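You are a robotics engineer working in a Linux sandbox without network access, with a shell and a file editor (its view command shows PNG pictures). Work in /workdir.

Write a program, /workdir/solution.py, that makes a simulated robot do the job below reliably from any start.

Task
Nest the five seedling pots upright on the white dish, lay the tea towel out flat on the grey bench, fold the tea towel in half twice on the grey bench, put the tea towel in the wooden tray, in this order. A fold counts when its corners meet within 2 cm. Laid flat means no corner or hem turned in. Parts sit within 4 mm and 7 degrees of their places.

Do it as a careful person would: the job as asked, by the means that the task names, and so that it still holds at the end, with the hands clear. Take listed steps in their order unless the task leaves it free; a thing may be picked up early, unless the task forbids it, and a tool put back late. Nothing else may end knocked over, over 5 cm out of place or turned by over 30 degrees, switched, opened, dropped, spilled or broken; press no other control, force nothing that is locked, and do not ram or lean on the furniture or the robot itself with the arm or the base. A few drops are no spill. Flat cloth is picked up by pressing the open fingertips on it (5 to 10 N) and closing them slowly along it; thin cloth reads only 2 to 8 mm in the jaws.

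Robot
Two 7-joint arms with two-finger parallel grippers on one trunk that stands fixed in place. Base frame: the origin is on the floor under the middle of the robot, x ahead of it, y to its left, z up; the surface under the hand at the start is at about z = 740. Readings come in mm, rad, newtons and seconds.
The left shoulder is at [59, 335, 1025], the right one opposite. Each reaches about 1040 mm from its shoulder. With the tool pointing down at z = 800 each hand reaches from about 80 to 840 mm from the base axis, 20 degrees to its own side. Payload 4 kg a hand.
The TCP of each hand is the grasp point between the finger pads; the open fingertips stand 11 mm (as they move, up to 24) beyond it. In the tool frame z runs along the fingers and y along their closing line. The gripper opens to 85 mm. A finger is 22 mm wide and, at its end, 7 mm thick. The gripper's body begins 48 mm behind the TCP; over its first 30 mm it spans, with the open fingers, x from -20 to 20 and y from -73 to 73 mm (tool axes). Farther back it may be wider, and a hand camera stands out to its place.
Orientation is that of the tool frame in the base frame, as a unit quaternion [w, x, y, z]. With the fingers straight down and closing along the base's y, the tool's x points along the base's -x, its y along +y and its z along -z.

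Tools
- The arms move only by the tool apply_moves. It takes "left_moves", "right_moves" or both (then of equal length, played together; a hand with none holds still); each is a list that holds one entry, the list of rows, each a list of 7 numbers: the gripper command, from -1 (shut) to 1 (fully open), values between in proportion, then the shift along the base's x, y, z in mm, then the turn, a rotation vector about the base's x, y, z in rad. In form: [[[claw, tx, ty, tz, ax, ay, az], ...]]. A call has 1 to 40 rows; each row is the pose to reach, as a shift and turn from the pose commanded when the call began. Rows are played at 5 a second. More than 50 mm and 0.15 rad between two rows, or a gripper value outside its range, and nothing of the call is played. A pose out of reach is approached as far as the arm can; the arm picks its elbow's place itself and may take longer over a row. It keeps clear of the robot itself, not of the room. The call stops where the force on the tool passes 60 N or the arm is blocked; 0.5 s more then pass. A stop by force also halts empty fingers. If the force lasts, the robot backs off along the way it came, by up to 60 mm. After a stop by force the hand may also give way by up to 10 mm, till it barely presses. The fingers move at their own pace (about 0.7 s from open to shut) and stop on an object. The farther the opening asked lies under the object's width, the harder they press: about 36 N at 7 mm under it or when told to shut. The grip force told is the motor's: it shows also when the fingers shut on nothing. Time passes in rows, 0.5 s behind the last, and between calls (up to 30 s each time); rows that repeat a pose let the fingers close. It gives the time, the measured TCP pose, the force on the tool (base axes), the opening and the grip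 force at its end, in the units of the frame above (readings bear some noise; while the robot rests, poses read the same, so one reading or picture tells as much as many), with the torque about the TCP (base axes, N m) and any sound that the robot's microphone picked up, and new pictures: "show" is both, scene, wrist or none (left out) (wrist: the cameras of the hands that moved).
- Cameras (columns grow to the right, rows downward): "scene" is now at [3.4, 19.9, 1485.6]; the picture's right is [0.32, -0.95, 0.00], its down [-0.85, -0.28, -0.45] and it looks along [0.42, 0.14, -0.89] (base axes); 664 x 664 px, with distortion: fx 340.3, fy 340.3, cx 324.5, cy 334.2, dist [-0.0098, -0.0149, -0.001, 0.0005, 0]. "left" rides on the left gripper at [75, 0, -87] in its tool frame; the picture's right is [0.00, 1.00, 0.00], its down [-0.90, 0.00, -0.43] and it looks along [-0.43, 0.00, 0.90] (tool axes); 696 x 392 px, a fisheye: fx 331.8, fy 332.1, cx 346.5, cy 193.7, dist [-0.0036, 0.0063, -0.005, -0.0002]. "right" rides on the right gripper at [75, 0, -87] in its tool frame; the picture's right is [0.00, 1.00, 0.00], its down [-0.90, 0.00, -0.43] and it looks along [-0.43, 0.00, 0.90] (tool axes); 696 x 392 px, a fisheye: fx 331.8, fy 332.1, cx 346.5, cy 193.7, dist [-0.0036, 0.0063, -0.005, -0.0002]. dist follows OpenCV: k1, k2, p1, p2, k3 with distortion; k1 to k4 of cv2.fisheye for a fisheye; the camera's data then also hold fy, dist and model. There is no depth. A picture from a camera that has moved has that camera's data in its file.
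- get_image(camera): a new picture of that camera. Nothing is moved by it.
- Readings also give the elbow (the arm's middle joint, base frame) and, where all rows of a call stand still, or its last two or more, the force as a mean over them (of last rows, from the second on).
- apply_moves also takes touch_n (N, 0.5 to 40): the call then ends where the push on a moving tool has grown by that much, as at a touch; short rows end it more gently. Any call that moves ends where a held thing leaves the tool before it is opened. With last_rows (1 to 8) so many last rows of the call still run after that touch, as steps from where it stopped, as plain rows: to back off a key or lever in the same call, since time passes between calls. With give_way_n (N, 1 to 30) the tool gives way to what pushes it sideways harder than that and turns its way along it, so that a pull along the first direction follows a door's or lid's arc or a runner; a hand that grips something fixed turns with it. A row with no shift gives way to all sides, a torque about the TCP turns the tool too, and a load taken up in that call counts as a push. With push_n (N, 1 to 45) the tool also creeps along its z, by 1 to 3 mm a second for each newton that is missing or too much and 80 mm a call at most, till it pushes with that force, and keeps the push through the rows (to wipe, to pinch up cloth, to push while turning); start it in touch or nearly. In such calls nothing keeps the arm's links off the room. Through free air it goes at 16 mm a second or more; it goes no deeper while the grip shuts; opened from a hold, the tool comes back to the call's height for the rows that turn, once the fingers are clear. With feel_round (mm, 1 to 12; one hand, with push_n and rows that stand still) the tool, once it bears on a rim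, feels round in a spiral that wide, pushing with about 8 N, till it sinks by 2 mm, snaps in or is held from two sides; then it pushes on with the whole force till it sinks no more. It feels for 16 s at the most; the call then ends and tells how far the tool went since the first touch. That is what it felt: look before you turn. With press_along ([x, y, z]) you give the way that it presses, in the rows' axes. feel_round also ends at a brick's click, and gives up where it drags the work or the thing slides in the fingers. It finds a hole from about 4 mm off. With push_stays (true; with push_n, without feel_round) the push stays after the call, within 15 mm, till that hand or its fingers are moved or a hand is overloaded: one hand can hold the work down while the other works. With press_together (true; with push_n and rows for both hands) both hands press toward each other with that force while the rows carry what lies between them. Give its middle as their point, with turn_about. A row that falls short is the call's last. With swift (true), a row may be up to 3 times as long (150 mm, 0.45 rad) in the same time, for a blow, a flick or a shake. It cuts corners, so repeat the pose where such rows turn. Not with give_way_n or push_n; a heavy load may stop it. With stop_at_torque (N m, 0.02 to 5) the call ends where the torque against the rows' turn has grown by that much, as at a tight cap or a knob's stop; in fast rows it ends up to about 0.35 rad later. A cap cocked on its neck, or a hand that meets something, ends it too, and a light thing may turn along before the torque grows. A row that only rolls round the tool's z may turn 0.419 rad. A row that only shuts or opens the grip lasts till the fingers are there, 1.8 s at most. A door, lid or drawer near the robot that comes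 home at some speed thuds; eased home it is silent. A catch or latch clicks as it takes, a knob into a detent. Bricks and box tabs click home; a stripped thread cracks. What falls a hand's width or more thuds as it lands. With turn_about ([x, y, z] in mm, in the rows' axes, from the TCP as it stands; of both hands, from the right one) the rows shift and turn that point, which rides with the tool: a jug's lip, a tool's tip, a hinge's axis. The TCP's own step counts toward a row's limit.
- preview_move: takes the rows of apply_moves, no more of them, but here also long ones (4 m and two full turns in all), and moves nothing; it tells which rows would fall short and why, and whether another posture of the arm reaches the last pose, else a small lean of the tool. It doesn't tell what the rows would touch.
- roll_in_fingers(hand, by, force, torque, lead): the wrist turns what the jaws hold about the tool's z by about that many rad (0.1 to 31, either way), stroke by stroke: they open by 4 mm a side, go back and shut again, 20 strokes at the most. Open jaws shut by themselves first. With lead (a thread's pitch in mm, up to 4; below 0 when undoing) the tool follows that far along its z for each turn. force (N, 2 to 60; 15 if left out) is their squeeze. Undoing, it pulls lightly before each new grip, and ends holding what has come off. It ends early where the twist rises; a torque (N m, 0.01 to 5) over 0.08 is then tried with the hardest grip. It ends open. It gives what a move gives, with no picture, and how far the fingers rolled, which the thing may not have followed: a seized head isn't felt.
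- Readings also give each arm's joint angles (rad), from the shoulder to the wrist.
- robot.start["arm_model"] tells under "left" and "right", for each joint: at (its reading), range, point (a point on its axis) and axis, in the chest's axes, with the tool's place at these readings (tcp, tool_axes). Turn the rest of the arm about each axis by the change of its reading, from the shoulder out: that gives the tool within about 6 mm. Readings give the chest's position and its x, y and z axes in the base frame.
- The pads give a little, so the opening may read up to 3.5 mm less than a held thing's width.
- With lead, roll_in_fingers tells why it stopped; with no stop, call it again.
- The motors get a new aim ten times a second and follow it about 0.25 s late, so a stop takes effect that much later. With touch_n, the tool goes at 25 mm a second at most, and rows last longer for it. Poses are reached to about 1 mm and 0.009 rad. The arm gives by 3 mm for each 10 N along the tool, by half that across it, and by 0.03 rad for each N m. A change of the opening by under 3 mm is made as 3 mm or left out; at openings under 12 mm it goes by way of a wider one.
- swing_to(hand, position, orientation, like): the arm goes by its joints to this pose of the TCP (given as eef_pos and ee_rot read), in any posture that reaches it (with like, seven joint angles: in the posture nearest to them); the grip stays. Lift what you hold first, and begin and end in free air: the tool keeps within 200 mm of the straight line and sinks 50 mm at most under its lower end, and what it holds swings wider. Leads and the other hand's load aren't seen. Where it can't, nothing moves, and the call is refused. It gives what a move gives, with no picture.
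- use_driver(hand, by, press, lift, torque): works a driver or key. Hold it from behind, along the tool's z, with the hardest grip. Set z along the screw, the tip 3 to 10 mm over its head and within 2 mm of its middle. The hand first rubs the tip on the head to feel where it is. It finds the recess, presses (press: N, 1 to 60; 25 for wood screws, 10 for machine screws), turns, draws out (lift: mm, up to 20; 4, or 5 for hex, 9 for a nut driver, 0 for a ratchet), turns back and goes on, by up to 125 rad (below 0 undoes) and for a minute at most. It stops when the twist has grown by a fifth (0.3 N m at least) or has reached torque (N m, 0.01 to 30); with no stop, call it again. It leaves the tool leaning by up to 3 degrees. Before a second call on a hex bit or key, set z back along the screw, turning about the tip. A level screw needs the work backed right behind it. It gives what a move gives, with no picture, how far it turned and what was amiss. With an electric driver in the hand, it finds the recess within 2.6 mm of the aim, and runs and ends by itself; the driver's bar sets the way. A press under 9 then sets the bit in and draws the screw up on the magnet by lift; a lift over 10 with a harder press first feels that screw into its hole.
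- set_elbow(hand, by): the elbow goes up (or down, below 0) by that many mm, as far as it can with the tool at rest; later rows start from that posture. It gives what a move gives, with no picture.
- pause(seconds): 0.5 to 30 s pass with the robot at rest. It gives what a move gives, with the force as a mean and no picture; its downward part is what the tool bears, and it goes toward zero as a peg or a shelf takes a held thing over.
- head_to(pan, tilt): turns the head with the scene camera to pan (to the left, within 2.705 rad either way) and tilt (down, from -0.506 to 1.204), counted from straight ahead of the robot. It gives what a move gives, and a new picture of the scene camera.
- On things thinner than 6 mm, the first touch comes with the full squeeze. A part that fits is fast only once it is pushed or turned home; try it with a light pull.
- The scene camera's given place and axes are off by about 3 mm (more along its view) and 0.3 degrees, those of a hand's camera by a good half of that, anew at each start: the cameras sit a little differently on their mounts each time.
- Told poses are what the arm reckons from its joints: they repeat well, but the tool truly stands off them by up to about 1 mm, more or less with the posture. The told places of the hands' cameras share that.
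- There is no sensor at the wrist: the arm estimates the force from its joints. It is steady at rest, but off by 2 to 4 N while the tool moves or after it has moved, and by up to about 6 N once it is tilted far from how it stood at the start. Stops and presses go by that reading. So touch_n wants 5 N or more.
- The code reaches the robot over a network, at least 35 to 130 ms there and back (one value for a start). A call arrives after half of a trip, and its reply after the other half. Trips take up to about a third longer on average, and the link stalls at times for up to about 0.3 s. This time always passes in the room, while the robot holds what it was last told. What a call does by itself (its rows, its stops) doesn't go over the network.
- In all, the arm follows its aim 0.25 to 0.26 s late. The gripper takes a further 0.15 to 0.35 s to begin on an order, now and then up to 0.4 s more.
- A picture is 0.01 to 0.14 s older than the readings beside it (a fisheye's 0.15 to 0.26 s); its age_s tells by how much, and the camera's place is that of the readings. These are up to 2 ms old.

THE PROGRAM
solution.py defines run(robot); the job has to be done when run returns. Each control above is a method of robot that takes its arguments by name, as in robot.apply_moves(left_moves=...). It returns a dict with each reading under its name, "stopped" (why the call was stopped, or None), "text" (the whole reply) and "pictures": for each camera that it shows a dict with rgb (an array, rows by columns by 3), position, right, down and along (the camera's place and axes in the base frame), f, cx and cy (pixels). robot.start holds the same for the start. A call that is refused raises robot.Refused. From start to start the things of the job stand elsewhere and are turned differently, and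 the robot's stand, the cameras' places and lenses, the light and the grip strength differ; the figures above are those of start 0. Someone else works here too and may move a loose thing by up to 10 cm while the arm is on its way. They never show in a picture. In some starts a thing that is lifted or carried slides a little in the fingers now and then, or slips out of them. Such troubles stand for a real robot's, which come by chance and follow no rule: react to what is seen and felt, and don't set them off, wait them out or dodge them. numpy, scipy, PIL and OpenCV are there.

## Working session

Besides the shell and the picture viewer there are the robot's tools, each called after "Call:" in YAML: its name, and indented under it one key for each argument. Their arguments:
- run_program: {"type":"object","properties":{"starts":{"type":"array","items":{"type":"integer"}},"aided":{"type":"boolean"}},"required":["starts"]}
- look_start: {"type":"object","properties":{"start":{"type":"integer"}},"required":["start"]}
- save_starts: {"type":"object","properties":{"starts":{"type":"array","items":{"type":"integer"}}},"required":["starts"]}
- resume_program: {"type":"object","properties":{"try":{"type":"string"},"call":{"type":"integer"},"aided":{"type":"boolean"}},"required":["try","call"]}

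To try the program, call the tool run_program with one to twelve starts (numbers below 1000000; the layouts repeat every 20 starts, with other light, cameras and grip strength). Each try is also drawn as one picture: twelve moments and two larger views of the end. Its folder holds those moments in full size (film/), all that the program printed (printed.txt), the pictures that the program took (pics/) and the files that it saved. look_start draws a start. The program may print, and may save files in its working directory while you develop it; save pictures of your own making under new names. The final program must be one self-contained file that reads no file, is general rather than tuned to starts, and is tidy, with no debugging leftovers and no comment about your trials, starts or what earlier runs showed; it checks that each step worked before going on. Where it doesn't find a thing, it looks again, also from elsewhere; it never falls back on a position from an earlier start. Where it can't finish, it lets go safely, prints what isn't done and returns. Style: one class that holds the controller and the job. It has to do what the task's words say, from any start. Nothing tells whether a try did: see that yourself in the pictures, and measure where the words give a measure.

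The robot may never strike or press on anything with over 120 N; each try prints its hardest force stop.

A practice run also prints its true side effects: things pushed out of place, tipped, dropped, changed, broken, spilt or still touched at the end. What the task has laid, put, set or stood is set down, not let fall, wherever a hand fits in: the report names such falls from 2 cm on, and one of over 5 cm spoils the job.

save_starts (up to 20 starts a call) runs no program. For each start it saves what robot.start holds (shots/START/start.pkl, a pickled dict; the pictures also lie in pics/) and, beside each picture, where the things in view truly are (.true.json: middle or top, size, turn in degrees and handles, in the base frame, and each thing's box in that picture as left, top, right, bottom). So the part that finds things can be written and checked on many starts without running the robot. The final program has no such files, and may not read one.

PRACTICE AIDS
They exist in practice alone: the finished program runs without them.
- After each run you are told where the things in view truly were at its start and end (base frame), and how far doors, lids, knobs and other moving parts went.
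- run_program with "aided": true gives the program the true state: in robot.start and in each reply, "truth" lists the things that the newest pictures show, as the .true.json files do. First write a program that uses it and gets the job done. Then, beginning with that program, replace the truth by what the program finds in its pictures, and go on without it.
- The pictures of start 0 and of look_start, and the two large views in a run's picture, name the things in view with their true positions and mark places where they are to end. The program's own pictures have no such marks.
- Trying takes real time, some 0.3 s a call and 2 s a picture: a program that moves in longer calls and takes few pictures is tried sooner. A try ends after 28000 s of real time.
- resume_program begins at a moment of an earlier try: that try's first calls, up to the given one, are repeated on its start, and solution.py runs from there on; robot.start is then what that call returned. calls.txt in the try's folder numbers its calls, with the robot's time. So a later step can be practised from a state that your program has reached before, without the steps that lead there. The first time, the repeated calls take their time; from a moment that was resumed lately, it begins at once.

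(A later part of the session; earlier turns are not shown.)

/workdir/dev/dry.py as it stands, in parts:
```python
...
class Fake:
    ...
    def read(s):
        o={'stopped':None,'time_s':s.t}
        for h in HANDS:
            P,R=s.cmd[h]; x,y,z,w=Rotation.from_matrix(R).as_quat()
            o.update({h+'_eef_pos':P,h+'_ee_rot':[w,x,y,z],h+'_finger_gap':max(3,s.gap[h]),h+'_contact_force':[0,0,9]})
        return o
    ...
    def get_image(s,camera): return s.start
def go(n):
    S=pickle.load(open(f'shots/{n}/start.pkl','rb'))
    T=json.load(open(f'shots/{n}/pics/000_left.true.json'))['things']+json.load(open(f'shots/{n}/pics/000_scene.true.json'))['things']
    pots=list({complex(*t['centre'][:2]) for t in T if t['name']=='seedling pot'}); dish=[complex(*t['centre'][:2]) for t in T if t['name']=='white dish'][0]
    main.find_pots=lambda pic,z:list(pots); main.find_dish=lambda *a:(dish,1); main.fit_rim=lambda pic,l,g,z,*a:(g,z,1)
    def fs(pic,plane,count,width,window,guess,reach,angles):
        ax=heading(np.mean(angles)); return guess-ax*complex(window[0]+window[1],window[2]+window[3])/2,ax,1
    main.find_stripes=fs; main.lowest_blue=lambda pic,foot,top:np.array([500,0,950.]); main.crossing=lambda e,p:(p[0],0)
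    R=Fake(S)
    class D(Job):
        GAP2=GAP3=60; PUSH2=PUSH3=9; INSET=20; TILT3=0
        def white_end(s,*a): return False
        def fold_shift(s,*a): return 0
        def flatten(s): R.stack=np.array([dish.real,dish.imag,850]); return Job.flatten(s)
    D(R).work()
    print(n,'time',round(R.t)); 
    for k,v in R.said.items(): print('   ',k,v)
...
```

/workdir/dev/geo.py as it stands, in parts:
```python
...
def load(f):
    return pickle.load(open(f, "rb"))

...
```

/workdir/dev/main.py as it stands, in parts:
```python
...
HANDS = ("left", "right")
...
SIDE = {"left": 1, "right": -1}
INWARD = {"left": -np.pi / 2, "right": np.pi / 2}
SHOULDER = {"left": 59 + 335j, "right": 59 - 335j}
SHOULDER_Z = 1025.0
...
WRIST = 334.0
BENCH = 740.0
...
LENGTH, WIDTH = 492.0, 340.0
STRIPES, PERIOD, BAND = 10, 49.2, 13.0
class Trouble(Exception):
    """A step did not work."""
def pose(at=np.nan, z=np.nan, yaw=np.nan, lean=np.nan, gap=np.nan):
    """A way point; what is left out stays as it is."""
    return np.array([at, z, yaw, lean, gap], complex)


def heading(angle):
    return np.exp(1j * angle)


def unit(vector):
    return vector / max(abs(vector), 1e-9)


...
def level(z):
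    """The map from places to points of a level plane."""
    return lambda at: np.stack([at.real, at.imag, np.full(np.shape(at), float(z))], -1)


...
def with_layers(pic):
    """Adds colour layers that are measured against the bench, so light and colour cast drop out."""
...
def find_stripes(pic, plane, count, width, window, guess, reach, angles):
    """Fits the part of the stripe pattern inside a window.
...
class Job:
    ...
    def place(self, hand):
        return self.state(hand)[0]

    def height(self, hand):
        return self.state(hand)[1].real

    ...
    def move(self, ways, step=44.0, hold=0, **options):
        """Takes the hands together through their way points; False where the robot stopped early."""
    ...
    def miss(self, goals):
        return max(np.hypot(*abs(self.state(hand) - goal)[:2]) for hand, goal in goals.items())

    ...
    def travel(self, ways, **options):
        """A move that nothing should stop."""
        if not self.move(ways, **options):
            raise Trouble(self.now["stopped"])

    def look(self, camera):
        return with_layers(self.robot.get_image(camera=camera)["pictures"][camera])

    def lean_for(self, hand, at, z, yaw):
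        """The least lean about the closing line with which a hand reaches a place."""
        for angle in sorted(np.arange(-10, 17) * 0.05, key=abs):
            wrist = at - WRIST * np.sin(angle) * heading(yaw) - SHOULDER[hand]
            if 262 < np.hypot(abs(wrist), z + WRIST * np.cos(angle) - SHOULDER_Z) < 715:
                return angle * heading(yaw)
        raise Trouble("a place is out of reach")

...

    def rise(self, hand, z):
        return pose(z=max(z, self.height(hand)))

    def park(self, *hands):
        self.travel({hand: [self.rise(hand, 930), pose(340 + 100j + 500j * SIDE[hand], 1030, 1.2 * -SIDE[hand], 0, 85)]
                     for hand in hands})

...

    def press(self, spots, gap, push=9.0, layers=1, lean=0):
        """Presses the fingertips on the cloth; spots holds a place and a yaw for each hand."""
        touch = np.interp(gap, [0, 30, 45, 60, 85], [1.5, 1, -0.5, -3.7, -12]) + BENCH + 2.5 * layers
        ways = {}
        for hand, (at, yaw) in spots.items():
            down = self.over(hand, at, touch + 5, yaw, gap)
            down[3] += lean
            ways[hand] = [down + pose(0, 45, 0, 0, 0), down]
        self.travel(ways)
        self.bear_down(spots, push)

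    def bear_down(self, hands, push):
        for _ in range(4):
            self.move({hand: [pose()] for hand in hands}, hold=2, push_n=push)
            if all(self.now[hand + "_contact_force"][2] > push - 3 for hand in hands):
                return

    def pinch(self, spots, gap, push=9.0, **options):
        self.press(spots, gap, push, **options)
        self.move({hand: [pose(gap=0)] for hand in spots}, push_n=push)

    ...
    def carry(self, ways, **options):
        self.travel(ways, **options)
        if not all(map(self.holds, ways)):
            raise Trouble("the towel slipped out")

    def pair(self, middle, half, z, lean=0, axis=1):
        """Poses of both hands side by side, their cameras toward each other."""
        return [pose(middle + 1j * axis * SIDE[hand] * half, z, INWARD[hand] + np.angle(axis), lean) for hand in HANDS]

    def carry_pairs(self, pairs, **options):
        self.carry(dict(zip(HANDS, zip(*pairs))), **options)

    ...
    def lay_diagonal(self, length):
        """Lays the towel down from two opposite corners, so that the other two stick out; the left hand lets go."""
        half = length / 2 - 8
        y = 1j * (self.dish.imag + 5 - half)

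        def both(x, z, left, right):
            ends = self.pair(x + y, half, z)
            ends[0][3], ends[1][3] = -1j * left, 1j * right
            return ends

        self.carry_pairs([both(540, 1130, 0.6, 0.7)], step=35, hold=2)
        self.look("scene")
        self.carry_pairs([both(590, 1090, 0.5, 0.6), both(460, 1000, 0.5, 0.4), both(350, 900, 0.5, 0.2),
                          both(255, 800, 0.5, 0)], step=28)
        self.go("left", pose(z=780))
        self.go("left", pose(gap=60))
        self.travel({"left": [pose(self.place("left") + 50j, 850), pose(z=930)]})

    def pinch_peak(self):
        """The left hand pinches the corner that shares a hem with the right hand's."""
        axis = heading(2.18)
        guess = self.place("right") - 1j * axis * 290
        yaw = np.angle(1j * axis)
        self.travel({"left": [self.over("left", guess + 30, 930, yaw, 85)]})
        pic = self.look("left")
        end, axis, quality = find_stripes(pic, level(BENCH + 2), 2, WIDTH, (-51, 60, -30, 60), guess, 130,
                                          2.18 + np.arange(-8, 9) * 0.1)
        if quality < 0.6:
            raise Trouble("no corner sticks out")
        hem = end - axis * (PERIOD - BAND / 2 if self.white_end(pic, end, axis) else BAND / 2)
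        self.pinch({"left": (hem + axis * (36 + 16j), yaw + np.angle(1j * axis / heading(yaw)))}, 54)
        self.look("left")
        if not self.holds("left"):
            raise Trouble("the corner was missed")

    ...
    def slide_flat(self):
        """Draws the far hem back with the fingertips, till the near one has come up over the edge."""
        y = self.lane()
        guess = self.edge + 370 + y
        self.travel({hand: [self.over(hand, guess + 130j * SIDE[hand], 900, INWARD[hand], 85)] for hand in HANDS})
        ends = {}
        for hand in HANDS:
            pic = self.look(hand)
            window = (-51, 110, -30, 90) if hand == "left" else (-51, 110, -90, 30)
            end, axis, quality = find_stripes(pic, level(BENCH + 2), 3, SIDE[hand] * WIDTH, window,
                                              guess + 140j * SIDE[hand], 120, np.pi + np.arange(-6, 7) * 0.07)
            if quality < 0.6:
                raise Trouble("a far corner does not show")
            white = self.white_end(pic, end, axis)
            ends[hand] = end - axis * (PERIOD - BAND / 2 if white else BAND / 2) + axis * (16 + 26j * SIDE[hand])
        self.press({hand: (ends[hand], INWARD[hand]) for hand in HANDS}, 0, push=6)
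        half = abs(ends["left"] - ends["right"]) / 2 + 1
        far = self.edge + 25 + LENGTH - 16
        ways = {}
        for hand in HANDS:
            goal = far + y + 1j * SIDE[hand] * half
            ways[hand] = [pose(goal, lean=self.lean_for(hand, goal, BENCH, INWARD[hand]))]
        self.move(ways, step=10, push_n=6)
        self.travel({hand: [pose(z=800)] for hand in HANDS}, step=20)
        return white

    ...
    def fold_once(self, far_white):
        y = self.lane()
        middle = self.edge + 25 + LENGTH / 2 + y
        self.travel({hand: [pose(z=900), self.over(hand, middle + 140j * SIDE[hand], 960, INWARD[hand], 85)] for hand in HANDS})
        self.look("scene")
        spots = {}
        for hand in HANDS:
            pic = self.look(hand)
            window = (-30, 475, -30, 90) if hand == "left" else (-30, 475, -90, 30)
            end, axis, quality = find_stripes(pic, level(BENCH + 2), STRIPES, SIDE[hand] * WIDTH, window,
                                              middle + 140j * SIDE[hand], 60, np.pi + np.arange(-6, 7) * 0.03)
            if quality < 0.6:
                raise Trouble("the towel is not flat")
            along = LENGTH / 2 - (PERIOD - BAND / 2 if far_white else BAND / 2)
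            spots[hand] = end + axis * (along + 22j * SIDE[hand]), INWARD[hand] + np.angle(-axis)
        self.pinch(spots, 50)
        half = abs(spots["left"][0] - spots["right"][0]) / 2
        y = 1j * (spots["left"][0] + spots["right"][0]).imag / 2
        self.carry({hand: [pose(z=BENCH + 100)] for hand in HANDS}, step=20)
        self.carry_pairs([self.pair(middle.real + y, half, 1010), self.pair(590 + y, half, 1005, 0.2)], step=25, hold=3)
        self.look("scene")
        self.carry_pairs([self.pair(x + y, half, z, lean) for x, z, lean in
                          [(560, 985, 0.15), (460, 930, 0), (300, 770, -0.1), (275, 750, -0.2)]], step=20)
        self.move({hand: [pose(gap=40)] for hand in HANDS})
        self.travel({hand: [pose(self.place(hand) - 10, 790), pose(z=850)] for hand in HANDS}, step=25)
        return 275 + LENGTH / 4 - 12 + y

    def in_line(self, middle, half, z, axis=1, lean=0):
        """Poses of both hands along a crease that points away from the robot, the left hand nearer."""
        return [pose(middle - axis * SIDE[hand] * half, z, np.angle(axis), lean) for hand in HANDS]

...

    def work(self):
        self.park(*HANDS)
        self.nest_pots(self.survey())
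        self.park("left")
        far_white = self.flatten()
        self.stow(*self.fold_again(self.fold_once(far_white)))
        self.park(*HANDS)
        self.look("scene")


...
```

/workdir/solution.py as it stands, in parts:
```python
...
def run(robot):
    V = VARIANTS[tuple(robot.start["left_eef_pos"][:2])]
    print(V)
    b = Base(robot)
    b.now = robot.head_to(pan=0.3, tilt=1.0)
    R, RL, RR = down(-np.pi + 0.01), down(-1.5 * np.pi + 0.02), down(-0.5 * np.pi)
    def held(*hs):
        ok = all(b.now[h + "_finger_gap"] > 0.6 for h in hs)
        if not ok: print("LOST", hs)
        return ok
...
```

```bash
cd /workdir && python - <<'E'
import re
s=open('dev/main.py').read()
a=s.index('    def lean_for('); b=s.index('    def rise(')
s=s[:a]+'''    def lean_for(self, hand, at, z, toward, lean=0):
        """Adds to a lean the least in one direction with which a hand reaches a place."""
        for angle in sorted(np.arange(-10, 20) * 0.05, key=abs):
            total = lean + angle * toward
            wrist = at - WRIST * np.sin(abs(total)) * unit(total) - SHOULDER[hand]
            if 262 < np.hypot(abs(wrist), z + WRIST * np.cos(abs(total)) - SHOULDER_Z) < 715:
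                return total
        raise Trouble("a place is out of reach")

    def over(self, hand, at, z, yaw, gap=np.nan, lean=0):
        """A pose whose closing line stays level, leaning as far as the reach needs."""
        return pose(at, z, yaw, self.lean_for(hand, at, z, heading(yaw), lean), gap)

'''+s[b:]
a=s.index('    def press('); b=s.index('    def bear_down(')
s=s[:a]+'''    def press(self, spots, gap, push=9.0, layers=1):
        """Presses the fingertips on the cloth; spots holds a place, a yaw and a lean for each hand."""
        touch = np.interp(gap, [0, 30, 45, 60, 85], [1.5, 1, -0.5, -3.7, -12]) + BENCH + 2.5 * layers
        self.travel({hand: [self.over(hand, at, touch + z, yaw, gap, lean) for z in (45, 5)]
                     for hand, (at, yaw, lean) in spots.items()})
        self.bear_down(spots, push)

'''+s[b:]
s=s.replace('yaw + np.angle(1j * axis / heading(yaw)))}, 54)','yaw + np.angle(1j * axis / heading(yaw)), 0)}, 54)')
s=s.replace('(ends[hand], INWARD[hand]) for','(ends[hand], INWARD[hand], 0) for')
s=s.replace('self.lean_for(hand, goal, BENCH, INWARD[hand])','self.lean_for(hand, goal, BENCH, heading(INWARD[hand]))')
s=s.replace('INWARD[hand] + np.angle(-axis)\n','INWARD[hand] + np.angle(-axis), 0.15j * (hand == "left")\n')
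s=s.replace('''            ends[0][3], ends[1][3] = -1j * left, 1j * right
''','''            ends[0][2:4], ends[1][3] = (-1.1, -1j * left), 1j * right
''')
s=s.replace('''both(460, 1000, 0.5, 0.4), both(350, 900, 0.5, 0.2),
                          both(255, 800, 0.5, 0)]''','''both(460, 1000, 0.4, 0.4), both(350, 900, 0.35, 0.2),
                          both(260, 800, 0.35, 0)]''')
a=s.index('    def in_line('); b=s.index('    def work(')
s=s[:a]+'''    def in_line(self, middle, half, z, axis):
        """Poses of both hands on a crease that points away from the robot, the left hand farther off."""
        ends = {hand: middle + axis * SIDE[hand] * half for hand in HANDS}
        return [pose(at, z, np.angle(axis), self.lean_for(hand, at, z, -1j * axis * SIDE[hand], -0.1 * axis * SIDE[hand]))
                for hand, at in ends.items()]

    def pinch_line(self, middle, half, axis, gap, push, layers, lean=0):
        self.travel({"left": [pose(middle + axis * (half + 20), 850, np.angle(axis), -0.1 * axis)]})
        self.travel({"right": [pose(middle - axis * (half + 100j), 900, np.angle(axis), 0.1 * axis),
                               pose(middle - axis * half, 850)]})
        self.pinch({hand: (middle + axis * SIDE[hand] * half, np.angle(axis), lean - 0.1 * axis * SIDE[hand])
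                    for hand in HANDS}, gap, push, layers=layers)
        self.look("right")
        self.look("left")

    def view_fold(self, middle):
        self.travel({"right": [self.rise("right", 860), pose(330 + 1j * middle.imag - 330j, 920, 0, 0)]})
        self.travel({"left": [self.rise("left", 900), pose(middle + 10, 1010, 0, 0, 85)]})
        self.look("scene")
        return self.look("left")

    def fold_again(self, middle):
        pic = self.view_fold(middle)
        end, axis, quality = find_stripes(pic, level(BENCH + 4), 5, WIDTH, (-20, 217, -30, 370), middle, 80, np.arange(-6, 7) * 0.03)
        centre = end + axis * (2 * PERIOD + 1j * WIDTH / 2)
        centre += axis * self.fold_shift(centre, axis)
        half = 97
        self.pinch_line(centre, half, axis, self.GAP2, self.PUSH2, 2)
        self.carry({hand: [pose(z=BENCH + 70)] for hand in HANDS}, step=15)
        self.carry_pairs([self.in_line(centre, half, 935, axis), self.in_line(centre - 195j * axis, half, 930, axis)], step=20, hold=3)
        self.look("scene")
        self.carry_pairs([self.in_line(centre + 1j * axis * v, half, z, axis) for v, z in
                          [(-180, 912), (-100, 865), (-10, 775), (10, 754)]], step=16)
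        self.move({hand: [pose(gap=40)] for hand in HANDS})
        self.travel({hand: [pose(self.place(hand) + 10j * axis, 790), pose(z=850)] for hand in HANDS}, step=25)
        return centre - 65j * axis, axis

    def stow(self, middle, axis):
        pic = self.view_fold(middle)
        end, axis, quality = find_stripes(pic, level(BENCH + 8), 5, -WIDTH / 2, (-20, 217, -200, 30), middle, 60, np.angle(axis) + np.arange(-6, 7) * 0.03)
        crease = end + axis * 2 * PERIOD
        crease += axis * self.fold_shift(crease, axis)
        half = 95
        grip = crease - 1j * axis * self.INSET
        self.pinch_line(grip, half, axis, self.GAP3, self.PUSH3, 4, 1j * axis * self.TILT3)
        self.carry_pairs([self.in_line(grip - 15j * axis, half, 800, axis), self.in_line(grip - 80j * axis, half, 900, axis),
                          self.in_line(grip - 80j * axis, half, 965, axis)], step=18)
        centre, axis, length, width = self.tray
        self.carry_pairs([self.in_line(centre - 1j * axis * 125, half, 950, axis)], step=25, hold=3)
        self.look("scene")
        self.carry_pairs([self.in_line(centre + 1j * axis * (v - self.INSET / 2), half, z, axis) for v, z in
                          [(-100, 930), (-15, 875), (70, 785), (85, 762)]], step=16)
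        self.move({hand: [pose(gap=36)] for hand in HANDS})
        self.travel({hand: [pose(self.place(hand) + 5j * axis, 800), pose(z=900)] for hand in HANDS}, step=25)
        self.look("right")
        self.park("left")

'''+s[b:]
open('dev/main.py','w').write(s)
E
python dev/dry.py 0 1 8 3 19 | awk '!/clash.. -[23]/'
```

```text
0 time 229
    ('lay_diagonal', 515, 'left short') 10.49
    ('lay_diagonal', 517, 'left short') 8.55
    ('view_fold', 649, 'clash') -15.73
1 time 230
8 time 229
    ('lay_diagonal', 515, 'left short') 24.9
    ('lay_diagonal', 517, 'left short') 22.46
    ('fold_once', 625, 'right short') 6.18
    ('pinch_line', 641, 'clash') 16.0
    ('pinch_line', 641, 'trunk') -35.24
    ('press', 423, 'clash') 6.72
    ('press', 423, 'trunk') -39.91
    ('bear_down', 429, 'clash') -10.43
    ('pinch', 435, 'clash') -10.55
    ('fold_again', 661, 'clash') 1.15
    ('fold_again', 662, 'clash') 11.65
    ('fold_again', 664, 'clash') -5.71
    ('fold_again', 666, 'clash') -6.84
    ('fold_again', 667, 'clash') 11.96
    ('view_fold', 649, 'clash') 15.51
    ('stow', 678, 'clash') -4.62
    ('stow', 681, 'clash') -19.66
3 time 230
    ('lay_diagonal', 515, 'left short') 3.53
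    ('view_fold', 649, 'clash') -17.36Traceback (most recent call last):
  File "/workdir/dev/dry.py", line 67, in <module>
    for n in sys.argv[1:]: go(int(n))
                           ~~^^^^^^^^
  File "/workdir/dev/dry.py", line 64, in go
    D(R).work()
    ~~~~~~~~~^^
  File "/workdir/dev/main.py", line 695, in work
    self.stow(*self.fold_again(self.fold_once(far_white)))
    ~~~~~~~~~^^^^^^^^^^^^^^^^^^^^^^^^^^^^^^^^^^^^^^^^^^^^^
  File "/workdir/dev/main.py", line 681, in stow
    self.carry_pairs([self.in_line(centre - 1j * axis * 125, half, 950, axis)], step=25, hold=3)
                      ~~~~~~~~~~~~^^^^^^^^^^^^^^^^^^^^^^^^^^^^^^^^^^^^^^^^^^^
  File "/workdir/dev/main.py", line 636, in in_line
    return [pose(at, z, np.angle(axis), self.lean_for(hand, at, z, -1j * axis * SIDE[hand], -0.1 * axis * SIDE[hand]))
                                        ~~~~~~~~~~~~~^^^^^^^^^^^^^^^^^^^^^^^^^^^^^^^^^^^^^^^^^^^^^^^^^^^^^^^^^^^^^^^^
  File "/workdir/dev/main.py", line 326, in lean_for
    raise Trouble("a place is out of reach")
main.Trouble: a place is out of reach
```

```bash
cd /workdir && python - <<'E'
s=open('dev/main.py').read()
s=s.replace('''    def rise(self, hand, z):''','''    def reaching(self, hand, at, z, yaw, lean):
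        """A pose that leans further, in line with the arm, where the reach needs it."""
        return pose(at, z, yaw, self.lean_for(hand, at, z, unit(at - SHOULDER[hand]), lean))

    def rise(self, hand, z):''')
s=s.replace('''        ends = {hand: middle + axis * SIDE[hand] * half for hand in HANDS}
        return [pose(at, z, np.angle(axis), self.lean_for(hand, at, z, -1j * axis * SIDE[hand], -0.1 * axis * SIDE[hand]))
                for hand, at in ends.items()]
''','''        return [self.reaching(hand, middle + axis * SIDE[hand] * half, z, np.angle(axis), -0.1 * axis * SIDE[hand])
                for hand in HANDS]
''')
s=s.replace('''        return [pose(middle + 1j * axis * SIDE[hand] * half, z, INWARD[hand] + np.angle(axis), lean) for hand in HANDS]''',
'''        return [self.reaching(hand, middle + 1j * SIDE[hand] * half, z, INWARD[hand], lean) for hand in HANDS]''').replace('z, lean=0, axis=1):','z, lean=0):')
s=s.replace('''            ends = self.pair(x + y, half, z)
            ends[0][2:4], ends[1][3] = (-1.1, -1j * left), 1j * right
            return ends
''','''            return [self.reaching("left", x + y + 1j * half, z, -1.1, -1j * left),
                    self.reaching("right", x + y - 1j * half, z, np.pi / 2, 1j * right)]
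''')
open('dev/main.py','w').write(s)
E
python dev/dry.py 0 8 3 19 9 7| awk '!/clash.. -[123]/'; wc -l dev/main.py
cat > dev/wrap.py <<'E'


# ---------------------------------------------------------------- development harness
import inspect, json, pickle, time, traceback

LAYOUTS = @LAYOUTS@
T0 = time.time()
LOG = open("log.txt", "w")


def rnd(v):
    if isinstance(v, (tuple, list)):
        return "(" + ", ".join(rnd(x) for x in v) + ")"
    if isinstance(v, np.ndarray):
        return rnd(v.tolist()) if v.ndim else rnd(v.item())
    if isinstance(v, complex):
        return f"{v.real:.1f}{v.imag:+.1f}j" if abs(v) > 1.01 or v == 0 else f"<{np.degrees(np.angle(v)):.1f}"
    if isinstance(v, (float, np.floating)):
        return f"{v:.2f}" if abs(v) < 10 else f"{v:.1f}"
    return str(v)[:60]


def log(*a):
    print(*a, file=LOG, flush=True)


def traced(f):
    def g(*a, **k):
        out = f(*a, **k)
        log("     ", f.__name__, "->", rnd(out))
        return out
    return g


for _n in @TRACED@:
    if _n in globals():
        globals()[_n] = traced(globals()[_n])


def where():
    skip = ("where", "play", "move", "go", "travel", "carry", "carry_pairs", "look", "g", "<dictcomp>", "<listcomp>", "<genexpr>")
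    f = inspect.currentframe()
    while f.f_code.co_name in skip:
        f = f.f_back
    return f"{f.f_code.co_name}_{f.f_lineno}"


class Dev(Job):
    def __init__(self, robot):
        super().__init__(robot)
        self.layout = LAYOUTS.get(tuple(robot.start["left_eef_pos"][:2]), -1)
        self.shots, self.calls, self.truth = 0, 0, []

    def play(self, rows, options):
        ok = super().play(rows, options)
        s = self.now
        log(f"{s['time_s']:.0f}s/{time.time()-T0:.0f} {where()}", *[
            f"| {h[0]} {rnd(self.place(h))} z{self.height(h):.1f} F{s[h+'_contact_force']} gap {s[h+'_finger_gap']} gf {s[h+'_finger_force']:.0f}"
            + (f" MISS {self.miss({h: rows[-1][h]}):.0f}" if self.miss({h: rows[-1][h]}) > 8 and not options else "")
            for h in rows[0]], ("STOP " + s["stopped"][:90]) if s["stopped"] else "")
        return ok

    def look(self, camera):
        r = self.robot.get_image(camera=camera)
        pic = r["pictures"][camera]
        self.shots += 1
        self.truth = r.get("truth") or []
        name = f"s{self.shots:03d}_{where()}_{camera}"
        keep = {k: v for k, v in self.now.items() if k not in ("pictures", "text", "arm_model", "truth")}
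        pickle.dump({"pic": pic, "truth": self.truth, "state": keep}, open(name + ".pkl", "wb"))
        t = [t for t in self.truth if t["name"] == "tea towel"]
        if t:
            self.own = np.array(t[0]["own_corners"])
        log("   ", name, *([np.array(t[0]["own_corners"]).astype(int).tolist(), "open", t[0].get("lies_open")] if t and "pot" not in name else []))
        return with_layers(pic)

@EXTRA@

def run(robot):
    job = Dev(robot)
    try:
        job.work()
    except Exception:
        log(traceback.format_exc())
        print(traceback.format_exc()[-300:])
        job.look("scene")
E
cat > dev/build.py <<'E'
import sys,pickle
L={tuple(pickle.load(open(f'/workdir/shots/{s}/start.pkl','rb'))['left_eef_pos'][:2]):s for s in range(20)}
extra=open('/workdir/dev/'+sys.argv[1]).read() if len(sys.argv)>1 else ''
w=open('/workdir/dev/wrap.py').read().replace('@LAYOUTS@',repr(L)).replace('@EXTRA@',extra).replace('@TRACED@',repr(['fit_rim','find_dish','find_pots','find_stripes','lowest_blue','crossing','hem_step','stripe_faults']))
src=open('/workdir/dev/main.py').read()+w
compile(src,'s','exec'); open('/workdir/solution.py','w').write(src)
E
cat > dev/x1.py <<'E'
    VAR = [(60, 9, 0, 60, 9, 0.12), (75, 9, 40, 65, 9, 0), (60, 6, 0, 60, 9, 0), (50, 9, 10, 70, 9, 0.1),
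           (60, 14, 35, 55, 6, 0), (75, 6, 45, 75, 14, 0)]
    GAP2, PUSH2, INSET, GAP3, PUSH3, TILT3 = (property(lambda s, k=k: s.VAR[s.layout % 6][k]) for k in range(6))

    def white_end(self, pic, end, axis):
        c = self.own[:, 0] + 1j * self.own[:, 1]
        k = abs(c - end).argmin()
        log("      corner", k, rnd((c[k] - end) / axis))
        return k in (1, 2)

    def fold_shift(self, centre, axis):
        c = (self.own[:, 0] + 1j * self.own[:, 1]).mean()
        shift = ((c - centre) / axis).real - LENGTH / 4 + 2
        log("      shift", shift)
        return float(np.clip(shift, -25, 25))
E
python dev/build.py x1.py
```

```text
0 time 229
    ('lay_diagonal', 518, 'left short') 10.49
    ('lay_diagonal', 520, 'left short') 5.21
8 time 229
    ('lay_diagonal', 518, 'left short') 5.08
    ('pinch_line', 643, 'clash') 16.0
    ('press', 427, 'clash') 6.46
    ('fold_again', 663, 'clash') 0.93
    ('fold_again', 664, 'clash') 16.18
    ('fold_again', 666, 'clash') -5.75
    ('fold_again', 668, 'clash') -6.87
    ('fold_again', 669, 'clash') 11.94
    ('view_fold', 651, 'clash') 15.49
    ('stow', 680, 'clash') -4.62
3 time 230
    ('lay_diagonal', 518, 'left short') 3.53
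19 time 232
    ('stow', 683, 'clash') 4.99
    ('stow', 685, 'clash') 5.71
    ('stow', 688, 'clash') 0.89
    ('park', 340, 'left short') 3.8
    ('park', 340, 'clash') 0.87
9 time 231
    ('stow', 685, 'clash') -9.19
    ('park', 340, 'left short') 4.48
7 time 230
703 dev/main.py
```

Call:
run_program:
  starts: [0,1,2,3,4,5]
  aided: true

```text
start 0: the program ran to its end; ended at 155 s after 103 calls; force stops 0; side effects: tea towel is still touched; picture: runs/011_start0/film.png
truly, at the start (base frame, mm): white dish middle [507.0, 508.0, 746.0], turned -81.0 degrees; seedling pot middle [267.0, 610.0, 768.0], turned -66.0 degrees; seedling pot middle [284.0, 511.0, 768.0], turned -86.0 degrees; seedling pot middle [356.0, 599.0, 768.0], turned -85.0 degrees; seedling pot middle [401.0, 497.0, 768.0], turned -69.0 degrees; seedling pot middle [490.0, 595.0, 768.0], turned -90.0 degrees; tea towel middle [448.0, 157.0, 766.0], its own corners [[466.0, 305.0, 741.0], [388.0, 156.0, 743.0], [527.0, 67.0, 741.0], [435.0, 152.0, 816.0]], 20% lying open; grey bench top [580.0, 180.0, 740.0], turned 90.0 degrees; linen tray top [392.0, -193.0, 746.0], turned -81.0 degrees; wooden tray middle [392.0, -193.0, 755.0], turned -81.0 degrees
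truly, at the end (base frame, mm): white dish middle [507.0, 508.0, 746.0], turned -81.0 degrees; seedling pot middle [511.0, 505.0, 844.0], turned -63.0 degrees; seedling pot middle [511.0, 506.0, 826.0], turned -86.0 degrees; seedling pot middle [511.0, 506.0, 808.0], turned -85.0 degrees; seedling pot middle [510.0, 506.0, 790.0], turned -69.0 degrees; seedling pot middle [509.0, 506.0, 772.0], turned -91.0 degrees; tea towel middle [561.0, 287.0, 1050.0], its own corners [[557.0, 1.0, 1126.0], [600.0, 404.0, 886.0], [524.0, 549.0, 1118.0], [567.0, 188.0, 878.0]], 19% lying open; grey bench top [580.0, 180.0, 740.0], turned 90.0 degrees; linen tray top [392.0, -193.0, 746.0], turned -81.0 degrees; yellow t-shirt middle [808.0, 74.0, 772.0], its own corners (two of the hem, then the upper outer ends) [[729.0, 70.0, 741.0], [801.0, 78.0, 741.0], [857.0, -24.0, 741.0], [753.0, 151.0, 741.0]], the middle of its top edge [892.0, 52.0, 745.0], 20% lying open
vel(ways, **options)
    ~~~~~~~~~~~^^^^^^^^^^^^^^^^^
  File "solution.py", line 313, in travel
    if not self.move(ways, **options):
           ~~~~~~~~~^^^^^^^^^^^^^^^^^
  File "solution.py", line 286, in move
    raise Trouble("a pose is out of reach")
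<run_path>.Trouble: a pose is out of reach

start 1: the program ran to its end; ended at 172 s after 110 calls; force stops 0; side effects: tea towel is still touched; picture: runs/011_start1/film.png
truly, at the start (base frame, mm): white dish middle [506.0, 419.0, 746.0], turned -80.0 degrees; seedling pot middle [268.0, 535.0, 768.0], turned -103.0 degrees; seedling pot middle [279.0, 438.0, 768.0], turned -97.0 degrees; seedling pot middle [386.0, 573.0, 768.0], turned -80.0 degrees; seedling pot middle [390.0, 477.0, 768.0], turned -77.0 degrees; seedling pot middle [491.0, 543.0, 768.0], turned -118.0 degrees; tea towel middle [448.0, 107.0, 766.0], its own corners [[466.0, 255.0, 741.0], [388.0, 107.0, 743.0], [527.0, 18.0, 741.0], [435.0, 103.0, 816.0]], 20% lying open; grey bench top [580.0, 130.0, 740.0], turned 90.0 degrees; linen tray top [488.0, -188.0, 746.0], turned -71.0 degrees; wooden tray middle [488.0, -188.0, 755.0], turned -71.0 degrees
truly, at the end (base frame, mm): white dish middle [506.0, 419.0, 746.0], turned -80.0 degrees; seedling pot middle [507.0, 419.0, 844.0], turned -102.0 degrees; seedling pot middle [507.0, 418.0, 826.0], turned -94.0 degrees; seedling pot middle [507.0, 419.0, 808.0], turned -80.0 degrees; seedling pot middle [507.0, 419.0, 790.0], turned -78.0 degrees; seedling pot middle [507.0, 419.0, 772.0], turned -122.0 degrees; tea towel middle [502.0, -11.0, 1246.0], its own corners [[520.0, 13.0, 960.0], [565.0, -30.0, 1284.0], [506.0, -2.0, 1388.0], [485.0, 41.0, 1108.0]], 7% lying open; grey bench top [580.0, 130.0, 740.0], turned 90.0 degrees; linen tray top [488.0, -188.0, 746.0], turned -71.0 degrees; wooden tray middle [488.0, -188.0, 755.0], turned -71.0 degrees
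^^^^^^^^^^^^^^^^^^^^^^^^^^^^^^^^^^
  File "solution.py", line 732, in g
    out = f(*a, **k)
  File "solution.py", line 228, in crossing
    rays = [(p - e) / np.linalg.norm(p - e) for e, p in zip(eyes, points)]
             ~~^~~
TypeError: unsupported operand type(s) for -: 'NoneType' and 'float'

start 2: the program ran to its end; ended at 239 s after 153 calls; force stops 0; side effects: tea towel is still touched; picture: runs/011_start2/film.png
truly, at the start (base frame, mm): white dish middle [516.0, 462.0, 746.0], turned -72.0 degrees; seedling pot middle [278.0, 589.0, 768.0], turned -87.0 degrees; seedling pot middle [291.0, 503.0, 768.0], turned -110.0 degrees; seedling pot middle [407.0, 607.0, 768.0], turned -84.0 degrees; seedling pot middle [382.0, 470.0, 768.0], turned -76.0 degrees; seedling pot middle [490.0, 595.0, 768.0], turned -90.0 degrees; tea towel middle [448.0, 157.0, 766.0], its own corners [[466.0, 305.0, 741.0], [388.0, 156.0, 743.0], [527.0, 67.0, 741.0], [435.0, 152.0, 816.0]], 20% lying open; grey bench top [580.0, 180.0, 740.0], turned 90.0 degrees; linen tray top [477.0, -170.0, 746.0], turned -72.0 degrees; wooden tray middle [477.0, -170.0, 755.0], turned -72.0 degrees
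truly, at the end (base frame, mm): white dish middle [516.0, 462.0, 746.0], turned -72.0 degrees; seedling pot middle [518.0, 457.0, 844.0], turned -87.0 degrees; seedling pot middle [517.0, 457.0, 826.0], turned -110.0 degrees; seedling pot middle [518.0, 458.0, 808.0], turned -84.0 degrees; seedling pot middle [517.0, 460.0, 772.0], turned -77.0 degrees; seedling pot middle [517.0, 459.0, 790.0], turned -90.0 degrees; tea towel middle [441.0, 52.0, 763.0], its own corners [[259.0, 20.0, 803.0], [564.0, -10.0, 741.0], [445.0, -56.0, 741.0], [531.0, 41.0, 756.0]], 22% lying open; grey bench top [580.0, 180.0, 740.0], turned 90.0 degrees; linen tray top [477.0, -170.0, 746.0], turned -72.0 degrees; wooden tray middle [477.0, -170.0, 755.0], turned -72.0 degrees; yellow t-shirt middle [808.0, 74.0, 772.0], its own corners (two of the hem, then the upper outer ends) [[729.0, 70.0, 741.0], [801.0, 78.0, 741.0], [857.0, -24.0, 741.0], [753.0, 151.0, 741.0]], the middle of its top edge [892.0, 52.0, 745.0], 20% lying open
  ~~~~~~~~^^
  File "solution.py", line 696, in work
    far_white = self.flatten()
  File "solution.py", line 603, in flatten
    self.pinch_peak()
    ~~~~~~~~~~~~~~~^^
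  File "solution.py", line 536, in pinch_peak
    raise Trouble("no corner sticks out")
<run_path>.Trouble: no corner sticks out

start 3: the program ran to its end; ended at 201 s after 132 calls; force stops 0; side effects: tea towel is still touched; picture: runs/011_start3/film.png
truly, at the start (base frame, mm): white dish middle [514.0, 488.0, 746.0], turned -100.0 degrees; seedling pot middle [300.0, 631.0, 768.0], turned -81.0 degrees; seedling pot middle [278.0, 513.0, 768.0], turned -97.0 degrees; seedling pot middle [401.0, 613.0, 768.0], turned -110.0 degrees; seedling pot middle [380.0, 501.0, 768.0], turned -79.0 degrees; seedling pot middle [483.0, 583.0, 768.0], turned -88.0 degrees; tea towel middle [448.0, 157.0, 766.0], its own corners [[466.0, 305.0, 741.0], [388.0, 156.0, 743.0], [527.0, 67.0, 741.0], [435.0, 152.0, 816.0]], 20% lying open; grey bench top [580.0, 180.0, 740.0], turned 90.0 degrees; linen tray top [470.0, -206.0, 746.0], turned -68.0 degrees; wooden tray middle [470.0, -206.0, 755.0], turned -68.0 degrees
truly, at the end (base frame, mm): white dish middle [514.0, 488.0, 746.0], turned -100.0 degrees; seedling pot middle [517.0, 491.0, 844.0], turned -81.0 degrees; seedling pot middle [517.0, 490.0, 826.0], turned -97.0 degrees; seedling pot middle [517.0, 490.0, 808.0], turned -109.0 degrees; seedling pot middle [516.0, 489.0, 790.0], turned -79.0 degrees; seedling pot middle [516.0, 488.0, 772.0], turned -88.0 degrees; tea towel middle [519.0, -17.0, 1183.0], its own corners [[505.0, 24.0, 1356.0], [513.0, -77.0, 1041.0], [518.0, 21.0, 916.0], [486.0, -55.0, 1108.0]], 9% lying open; grey bench top [580.0, 180.0, 740.0], turned 90.0 degrees; linen tray top [470.0, -206.0, 746.0], turned -68.0 degrees; wooden tray middle [470.0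, -206.0, 755.0], turned -68.0 degrees; yellow t-shirt middle [808.0, 74.0, 772.0], its own corners (two of the hem, then the upper outer ends) [[729.0, 70.0, 741.0], [801.0, 78.0, 741.0], [857.0, -24.0, 741.0], [753.0, 151.0, 741.0]], the middle of its top edge [892.0, 52.0, 745.0], 20% lying open

    ~~~~~~~~^^
  File "solution.py", line 696, in work
    far_white = self.flatten()
  File "solution.py", line 597, in flatten
    length = self.take_lowest(holder)
  File "solution.py", line 496, in take_lowest
    raise Trouble("the corner was missed")
<run_path>.Trouble: the corner was missed

start 4: the program ran to its end; ended at 130 s after 83 calls; force stops 0; side effects: tea towel is still touched; picture: runs/011_start4/film.png
truly, at the start (base frame, mm): white dish middle [510.0, 474.0, 746.0], turned -116.0 degrees; seedling pot middle [275.0, 618.0, 768.0], turned -79.0 degrees; seedling pot middle [282.0, 508.0, 768.0], turned -96.0 degrees; seedling pot middle [380.0, 598.0, 768.0], turned -64.0 degrees; seedling pot middle [407.0, 502.0, 768.0], turned -88.0 degrees; seedling pot middle [480.0, 590.0, 768.0], turned -127.0 degrees; tea towel middle [448.0, 157.0, 766.0], its own corners [[466.0, 305.0, 741.0], [388.0, 156.0, 743.0], [527.0, 67.0, 741.0], [435.0, 152.0, 816.0]], 20% lying open; grey bench top [580.0, 180.0, 740.0], turned 90.0 degrees; linen tray top [413.0, -221.0, 746.0], turned -112.0 degrees; wooden tray middle [413.0, -221.0, 755.0], turned -112.0 degrees
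truly, at the end (base frame, mm): white dish middle [510.0, 474.0, 746.0], turned -116.0 degrees; seedling pot middle [514.0, 481.0, 844.0], turned -79.0 degrees; seedling pot middle [514.0, 480.0, 826.0], turned -96.0 degrees; seedling pot middle [513.0, 479.0, 808.0], turned -64.0 degrees; seedling pot middle [512.0, 478.0, 772.0], turned -88.0 degrees; seedling pot middle [513.0, 478.0, 790.0], turned -127.0 degrees; tea towel middle [498.0, 1.0, 1104.0], its own corners [[497.0, 65.0, 949.0], [484.0, 55.0, 958.0], [458.0, -43.0, 1026.0], [475.0, 38.0, 1171.0]], 8% lying open; grey bench top [580.0, 180.0, 740.0], turned 90.0 degrees; linen tray top [413.0, -221.0, 746.0], turned -112.0 degrees; yellow t-shirt middle [808.0, 74.0, 772.0], its own corners (two of the hem, then the upper outer ends) [[729.0, 70.0, 741.0], [801.0, 78.0, 741.0], [857.0, -24.0, 741.0], [753.0, 151.0, 741.0]], the middle of its top edge [892.0, 52.0, 745.0], 20% lying open
^^^^^^^^^^^^^^^^^^^^^^^^^^^^^^^^^^^^^^^^^^^^^^^^^^^^^
  File "solution.py", line 313, in travel
    if not self.move(ways, **options):
           ~~~~~~~~~^^^^^^^^^^^^^^^^^
  File "solution.py", line 286, in move
    raise Trouble("a pose is out of reach")
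<run_path>.Trouble: a pose is out of reach

start 5: the program ran to its end; ended at 165 s after 116 calls; force stops 0; side effects: tea towel is still touched; picture: runs/011_start5/film.png
truly, at the start (base frame, mm): white dish middle [511.0, 482.0, 746.0], turned -87.0 degrees; seedling pot middle [256.0, 610.0, 768.0], turned -114.0 degrees; seedling pot middle [295.0, 487.0, 768.0], turned -73.0 degrees; seedling pot middle [370.0, 604.0, 768.0], turned -112.0 degrees; seedling pot middle [393.0, 500.0, 768.0], turned -87.0 degrees; seedling pot middle [485.0, 598.0, 768.0], turned -94.0 degrees; tea towel middle [448.0, 157.0, 766.0], its own corners [[466.0, 305.0, 741.0], [388.0, 156.0, 743.0], [527.0, 67.0, 741.0], [435.0, 152.0, 816.0]], 20% lying open; grey bench top [580.0, 180.0, 740.0], turned 90.0 degrees; linen tray top [456.0, -225.0, 746.0], turned -89.0 degrees; wooden tray middle [456.0, -225.0, 755.0], turned -89.0 degrees
truly, at the end (base frame, mm): white dish middle [511.0, 482.0, 746.0], turned -87.0 degrees; seedling pot middle [514.0, 484.0, 826.0], turned -114.0 degrees; seedling pot middle [513.0, 483.0, 808.0], turned -74.0 degrees; seedling pot middle [413.0, 516.0, 768.0], turned -112.0 degrees; seedling pot middle [513.0, 482.0, 790.0], turned -87.0 degrees; seedling pot middle [513.0, 482.0, 772.0], turned -94.0 degrees; tea towel middle [510.0, 17.0, 1176.0], its own corners [[560.0, -11.0, 906.0], [558.0, 4.0, 1120.0], [505.0, -13.0, 1353.0], [474.0, -34.0, 1037.0]], 8% lying open; grey bench top [580.0, 180.0, 740.0], turned 90.0 degrees; linen tray top [456.0, -225.0, 746.0], turned -89.0 degrees; wooden tray middle [456.0, -225.0, 755.0], turned -89.0 degrees; yellow t-shirt middle [808.0, 74.0, 772.0],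 its own corners (two of the hem, then the upper outer ends) [[729.0, 70.0, 741.0], [801.0, 78.0, 741.0], [857.0, -24.0, 741.0], [753.0, 151.0, 741.0]], the middle of its top edge [892.0, 52.0, 745.0], 20% lying open

    ~~~~~~~~^^
  File "solution.py", line 696, in work
    far_white = self.flatten()
  File "solution.py", line 597, in flatten
    length = self.take_lowest(holder)
  File "solution.py", line 496, in take_lowest
    raise Trouble("the corner was missed")
<run_path>.Trouble: the corner was missed
```

```bash
cd /workdir; head -42 runs/011_start4/log.txt | cut -c1-200; echo; grep -A12 'take_pot.*gap 52\|take_pot.*gap 5[01]' runs/011_start5/log.txt | cut -c1-200 | head -30
```

```text
7s/6 park_340 | l 339.8+600.1j z1030.1 F[1.2, -1.3, 3.2] gap 85.3 gf 0 | r 339.8-400.1j z1029.9 F[-2.1, -0.6, -3.0] gap 85.3 gf 0 
    s001_survey_348_scene [[466, 305, 741], [388, 156, 743], [527, 67, 741], [435, 152, 816]] open 0.2
      find_pots -> (284.0+506.0j, 408.0+502.0j, 278.0+618.0j, 482.0+588.0j, 384.0+598.0j)
10s/11 nest_pots_374 | l 447.7+521.9j z1050.2 F[0.7, -1.9, 1.9] gap 85.3 gf 0 
    s002_nest_pots_375_left
      find_dish -> (511.2+469.4j, 1.00)
      find_pots -> (410.0+500.0j, 482.0+586.0j, 384.0+594.0j, 288.0+504.0j, 280.0+614.0j)
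13s/16 take_pot_397 | l 409.0+499.7j z831.3 F[1.3, -0.8, 0.8] gap 74.3 gf 0 
    s003_take_pot_398_left
      find_pots -> (410.0+502.0j, 482.0+590.0j, 282.0+508.0j, 282.0+616.0j)
      fit_rim -> (408.5+503.5j, 796.4, 1.00)
14s/19 take_pot_401 | l 408.5+504.8j z803.7 F[-1.6, -2.1, 1.5] gap 74.3 gf 0 
16s/21 take_pot_402 | l 409.0+503.3j z779.3 F[1.0, -0.8, 3.5] gap 74.3 gf 0 
17s/22 take_pot_403 | l 409.0+503.1j z778.9 F[0.3, -0.8, 3.0] gap 57.5 gf 18 
19s/24 set_pot_409 | l 458.1+482.9j z849.6 F[-2.1, -0.7, 2.2] gap 57.5 gf 18 
    s004_set_pot_410_left
      find_dish -> (509.7+472.4j, 1.00)
      fit_rim -> (512.5+474.0j, 755.5, 1.00)
20s/27 set_pot_417 | l 512.5+474.1j z848.4 F[-1.3, 0.5, -0.5] gap 57.5 gf 18 
24s/31 set_pot_418 | l 511.9+475.0j z782.6 F[-0.5, -2.7, 3.3] gap 57.5 gf 18 STOP stopped in row 14 (left hand): the force on the tool changed by as much as was asked; the 
25s/32 set_pot_419 | l 511.8+475.0j z782.6 F[-0.5, -2.5, 3.1] gap 72.0 gf 0 
26s/34 set_pot_420 | l 512.1+474.7j z828.2 F[-0.3, -2.1, 1.9] gap 72.0 gf 0 
28s/36 take_pot_397 | l 482.2+585.9j z830.5 F[-0.9, -1.8, -0.6] gap 74.8 gf 0 
    s005_take_pot_398_left
      find_pots -> (484.0+592.0j, 510.0+472.0j, 384.0+600.0j, 324.0+516.0j)
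      fit_rim -> (481.3+591.6j, 796.2, 1.00)
29s/38 take_pot_401 | l 481.4+591.8j z804.6 F[-1.0, -1.8, 2.0] gap 75.2 gf 0 
31s/40 take_pot_402 | l 480.9+591.4j z778.3 F[0.3, -0.3, 1.3] gap 74.8 gf 0 
32s/42 take_pot_403 | l 480.8+591.4j z778.3 F[0.1, -0.4, 1.4] gap 57.1 gf 18 
33s/44 set_pot_409 | l 457.0+474.2j z853.7 F[1.0, -0.6, 1.1] gap 57.1 gf 18 
    s006_set_pot_410_left
      fit_rim -> (512.5+476.3j, 801.0, 1.00)
35s/47 set_pot_417 | l 513.3+475.8j z852.4 F[0.3, -1.4, 0.0] gap 57.1 gf 18 
38s/53 set_pot_418 | l 512.6+476.3j z800.4 F[1.1, -2.6, 0.2] gap 57.1 gf 18 STOP stopped in row 12 (left hand): the force on the tool changed by as much as was asked; the 
39s/55 set_pot_419 | l 512.5+476.1j z800.4 F[0.8, -3.7, -0.2] gap 72.0 gf 0 
40s/56 set_pot_420 | l 512.4+476.2j z846.8 F[0.4, -2.0, 1.7] gap 72.0 gf 0 
42s/58 take_pot_397 | l 383.8+594.3j z829.7 F[-1.8, -2.6, 0.0] gap 74.8 gf 0 
    s007_take_pot_398_left
      find_pots -> (384.0+598.0j, 276.0+620.0j)
      fit_rim -> (381.5+599.3j, 796.2, 1.00)
43s/61 take_pot_401 | l 381.3+599.2j z803.7 F[-1.8, -2.1, 0.2] gap 74.8 gf 0 
45s/62 take_pot_402 | l 382.0+599.7j z779.5 F[1.5, -0.4, 1.3] gap 74.8 gf 0 

45s/64 take_pot_403 | l 370.4+605.0j z778.9 F[-1.2, 0.5, 1.3] gap 52.1 gf 0 
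47s/67 set_pot_409 | l 459.1+482.6j z871.2 F[-0.5, 0.0, 0.5] gap 52.1 gf 0 
    s008_set_pot_410_left
      fit_rim -> (514.9+482.6j, 816.3, 1.00)
48s/71 set_pot_417 | l 515.5+482.3j z871.1 F[-1.5, 0.8, 0.6] gap 52.1 gf 0 
51s/76 set_pot_418 | l 513.6+482.4j z814.7 F[-1.0, -0.7, 1.6] gap 52.1 gf 0 
52s/78 set_pot_419 | l 513.6+482.4j z814.7 F[-1.0, -0.7, 1.5] gap 71.9 gf 0 
54s/80 set_pot_420 | l 513.8+482.5j z864.9 F[-0.7, 0.8, 0.3] gap 71.9 gf 0 
56s/84 take_pot_397 | l 303.1+484.5j z831.1 F[-1.3, 0.4, 0.1] gap 75.3 gf 0 
    s009_take_pot_398_left
      find_pots -> (300.0+488.0j, 260.0+608.0j)
      fit_rim -> (296.3+487.5j, 794.5, 1.00)
57s/87 take_pot_401 | l 296.3+487.3j z804.0 F[-0.2, 0.1, -0.1] gap 75.3 gf 0 
```

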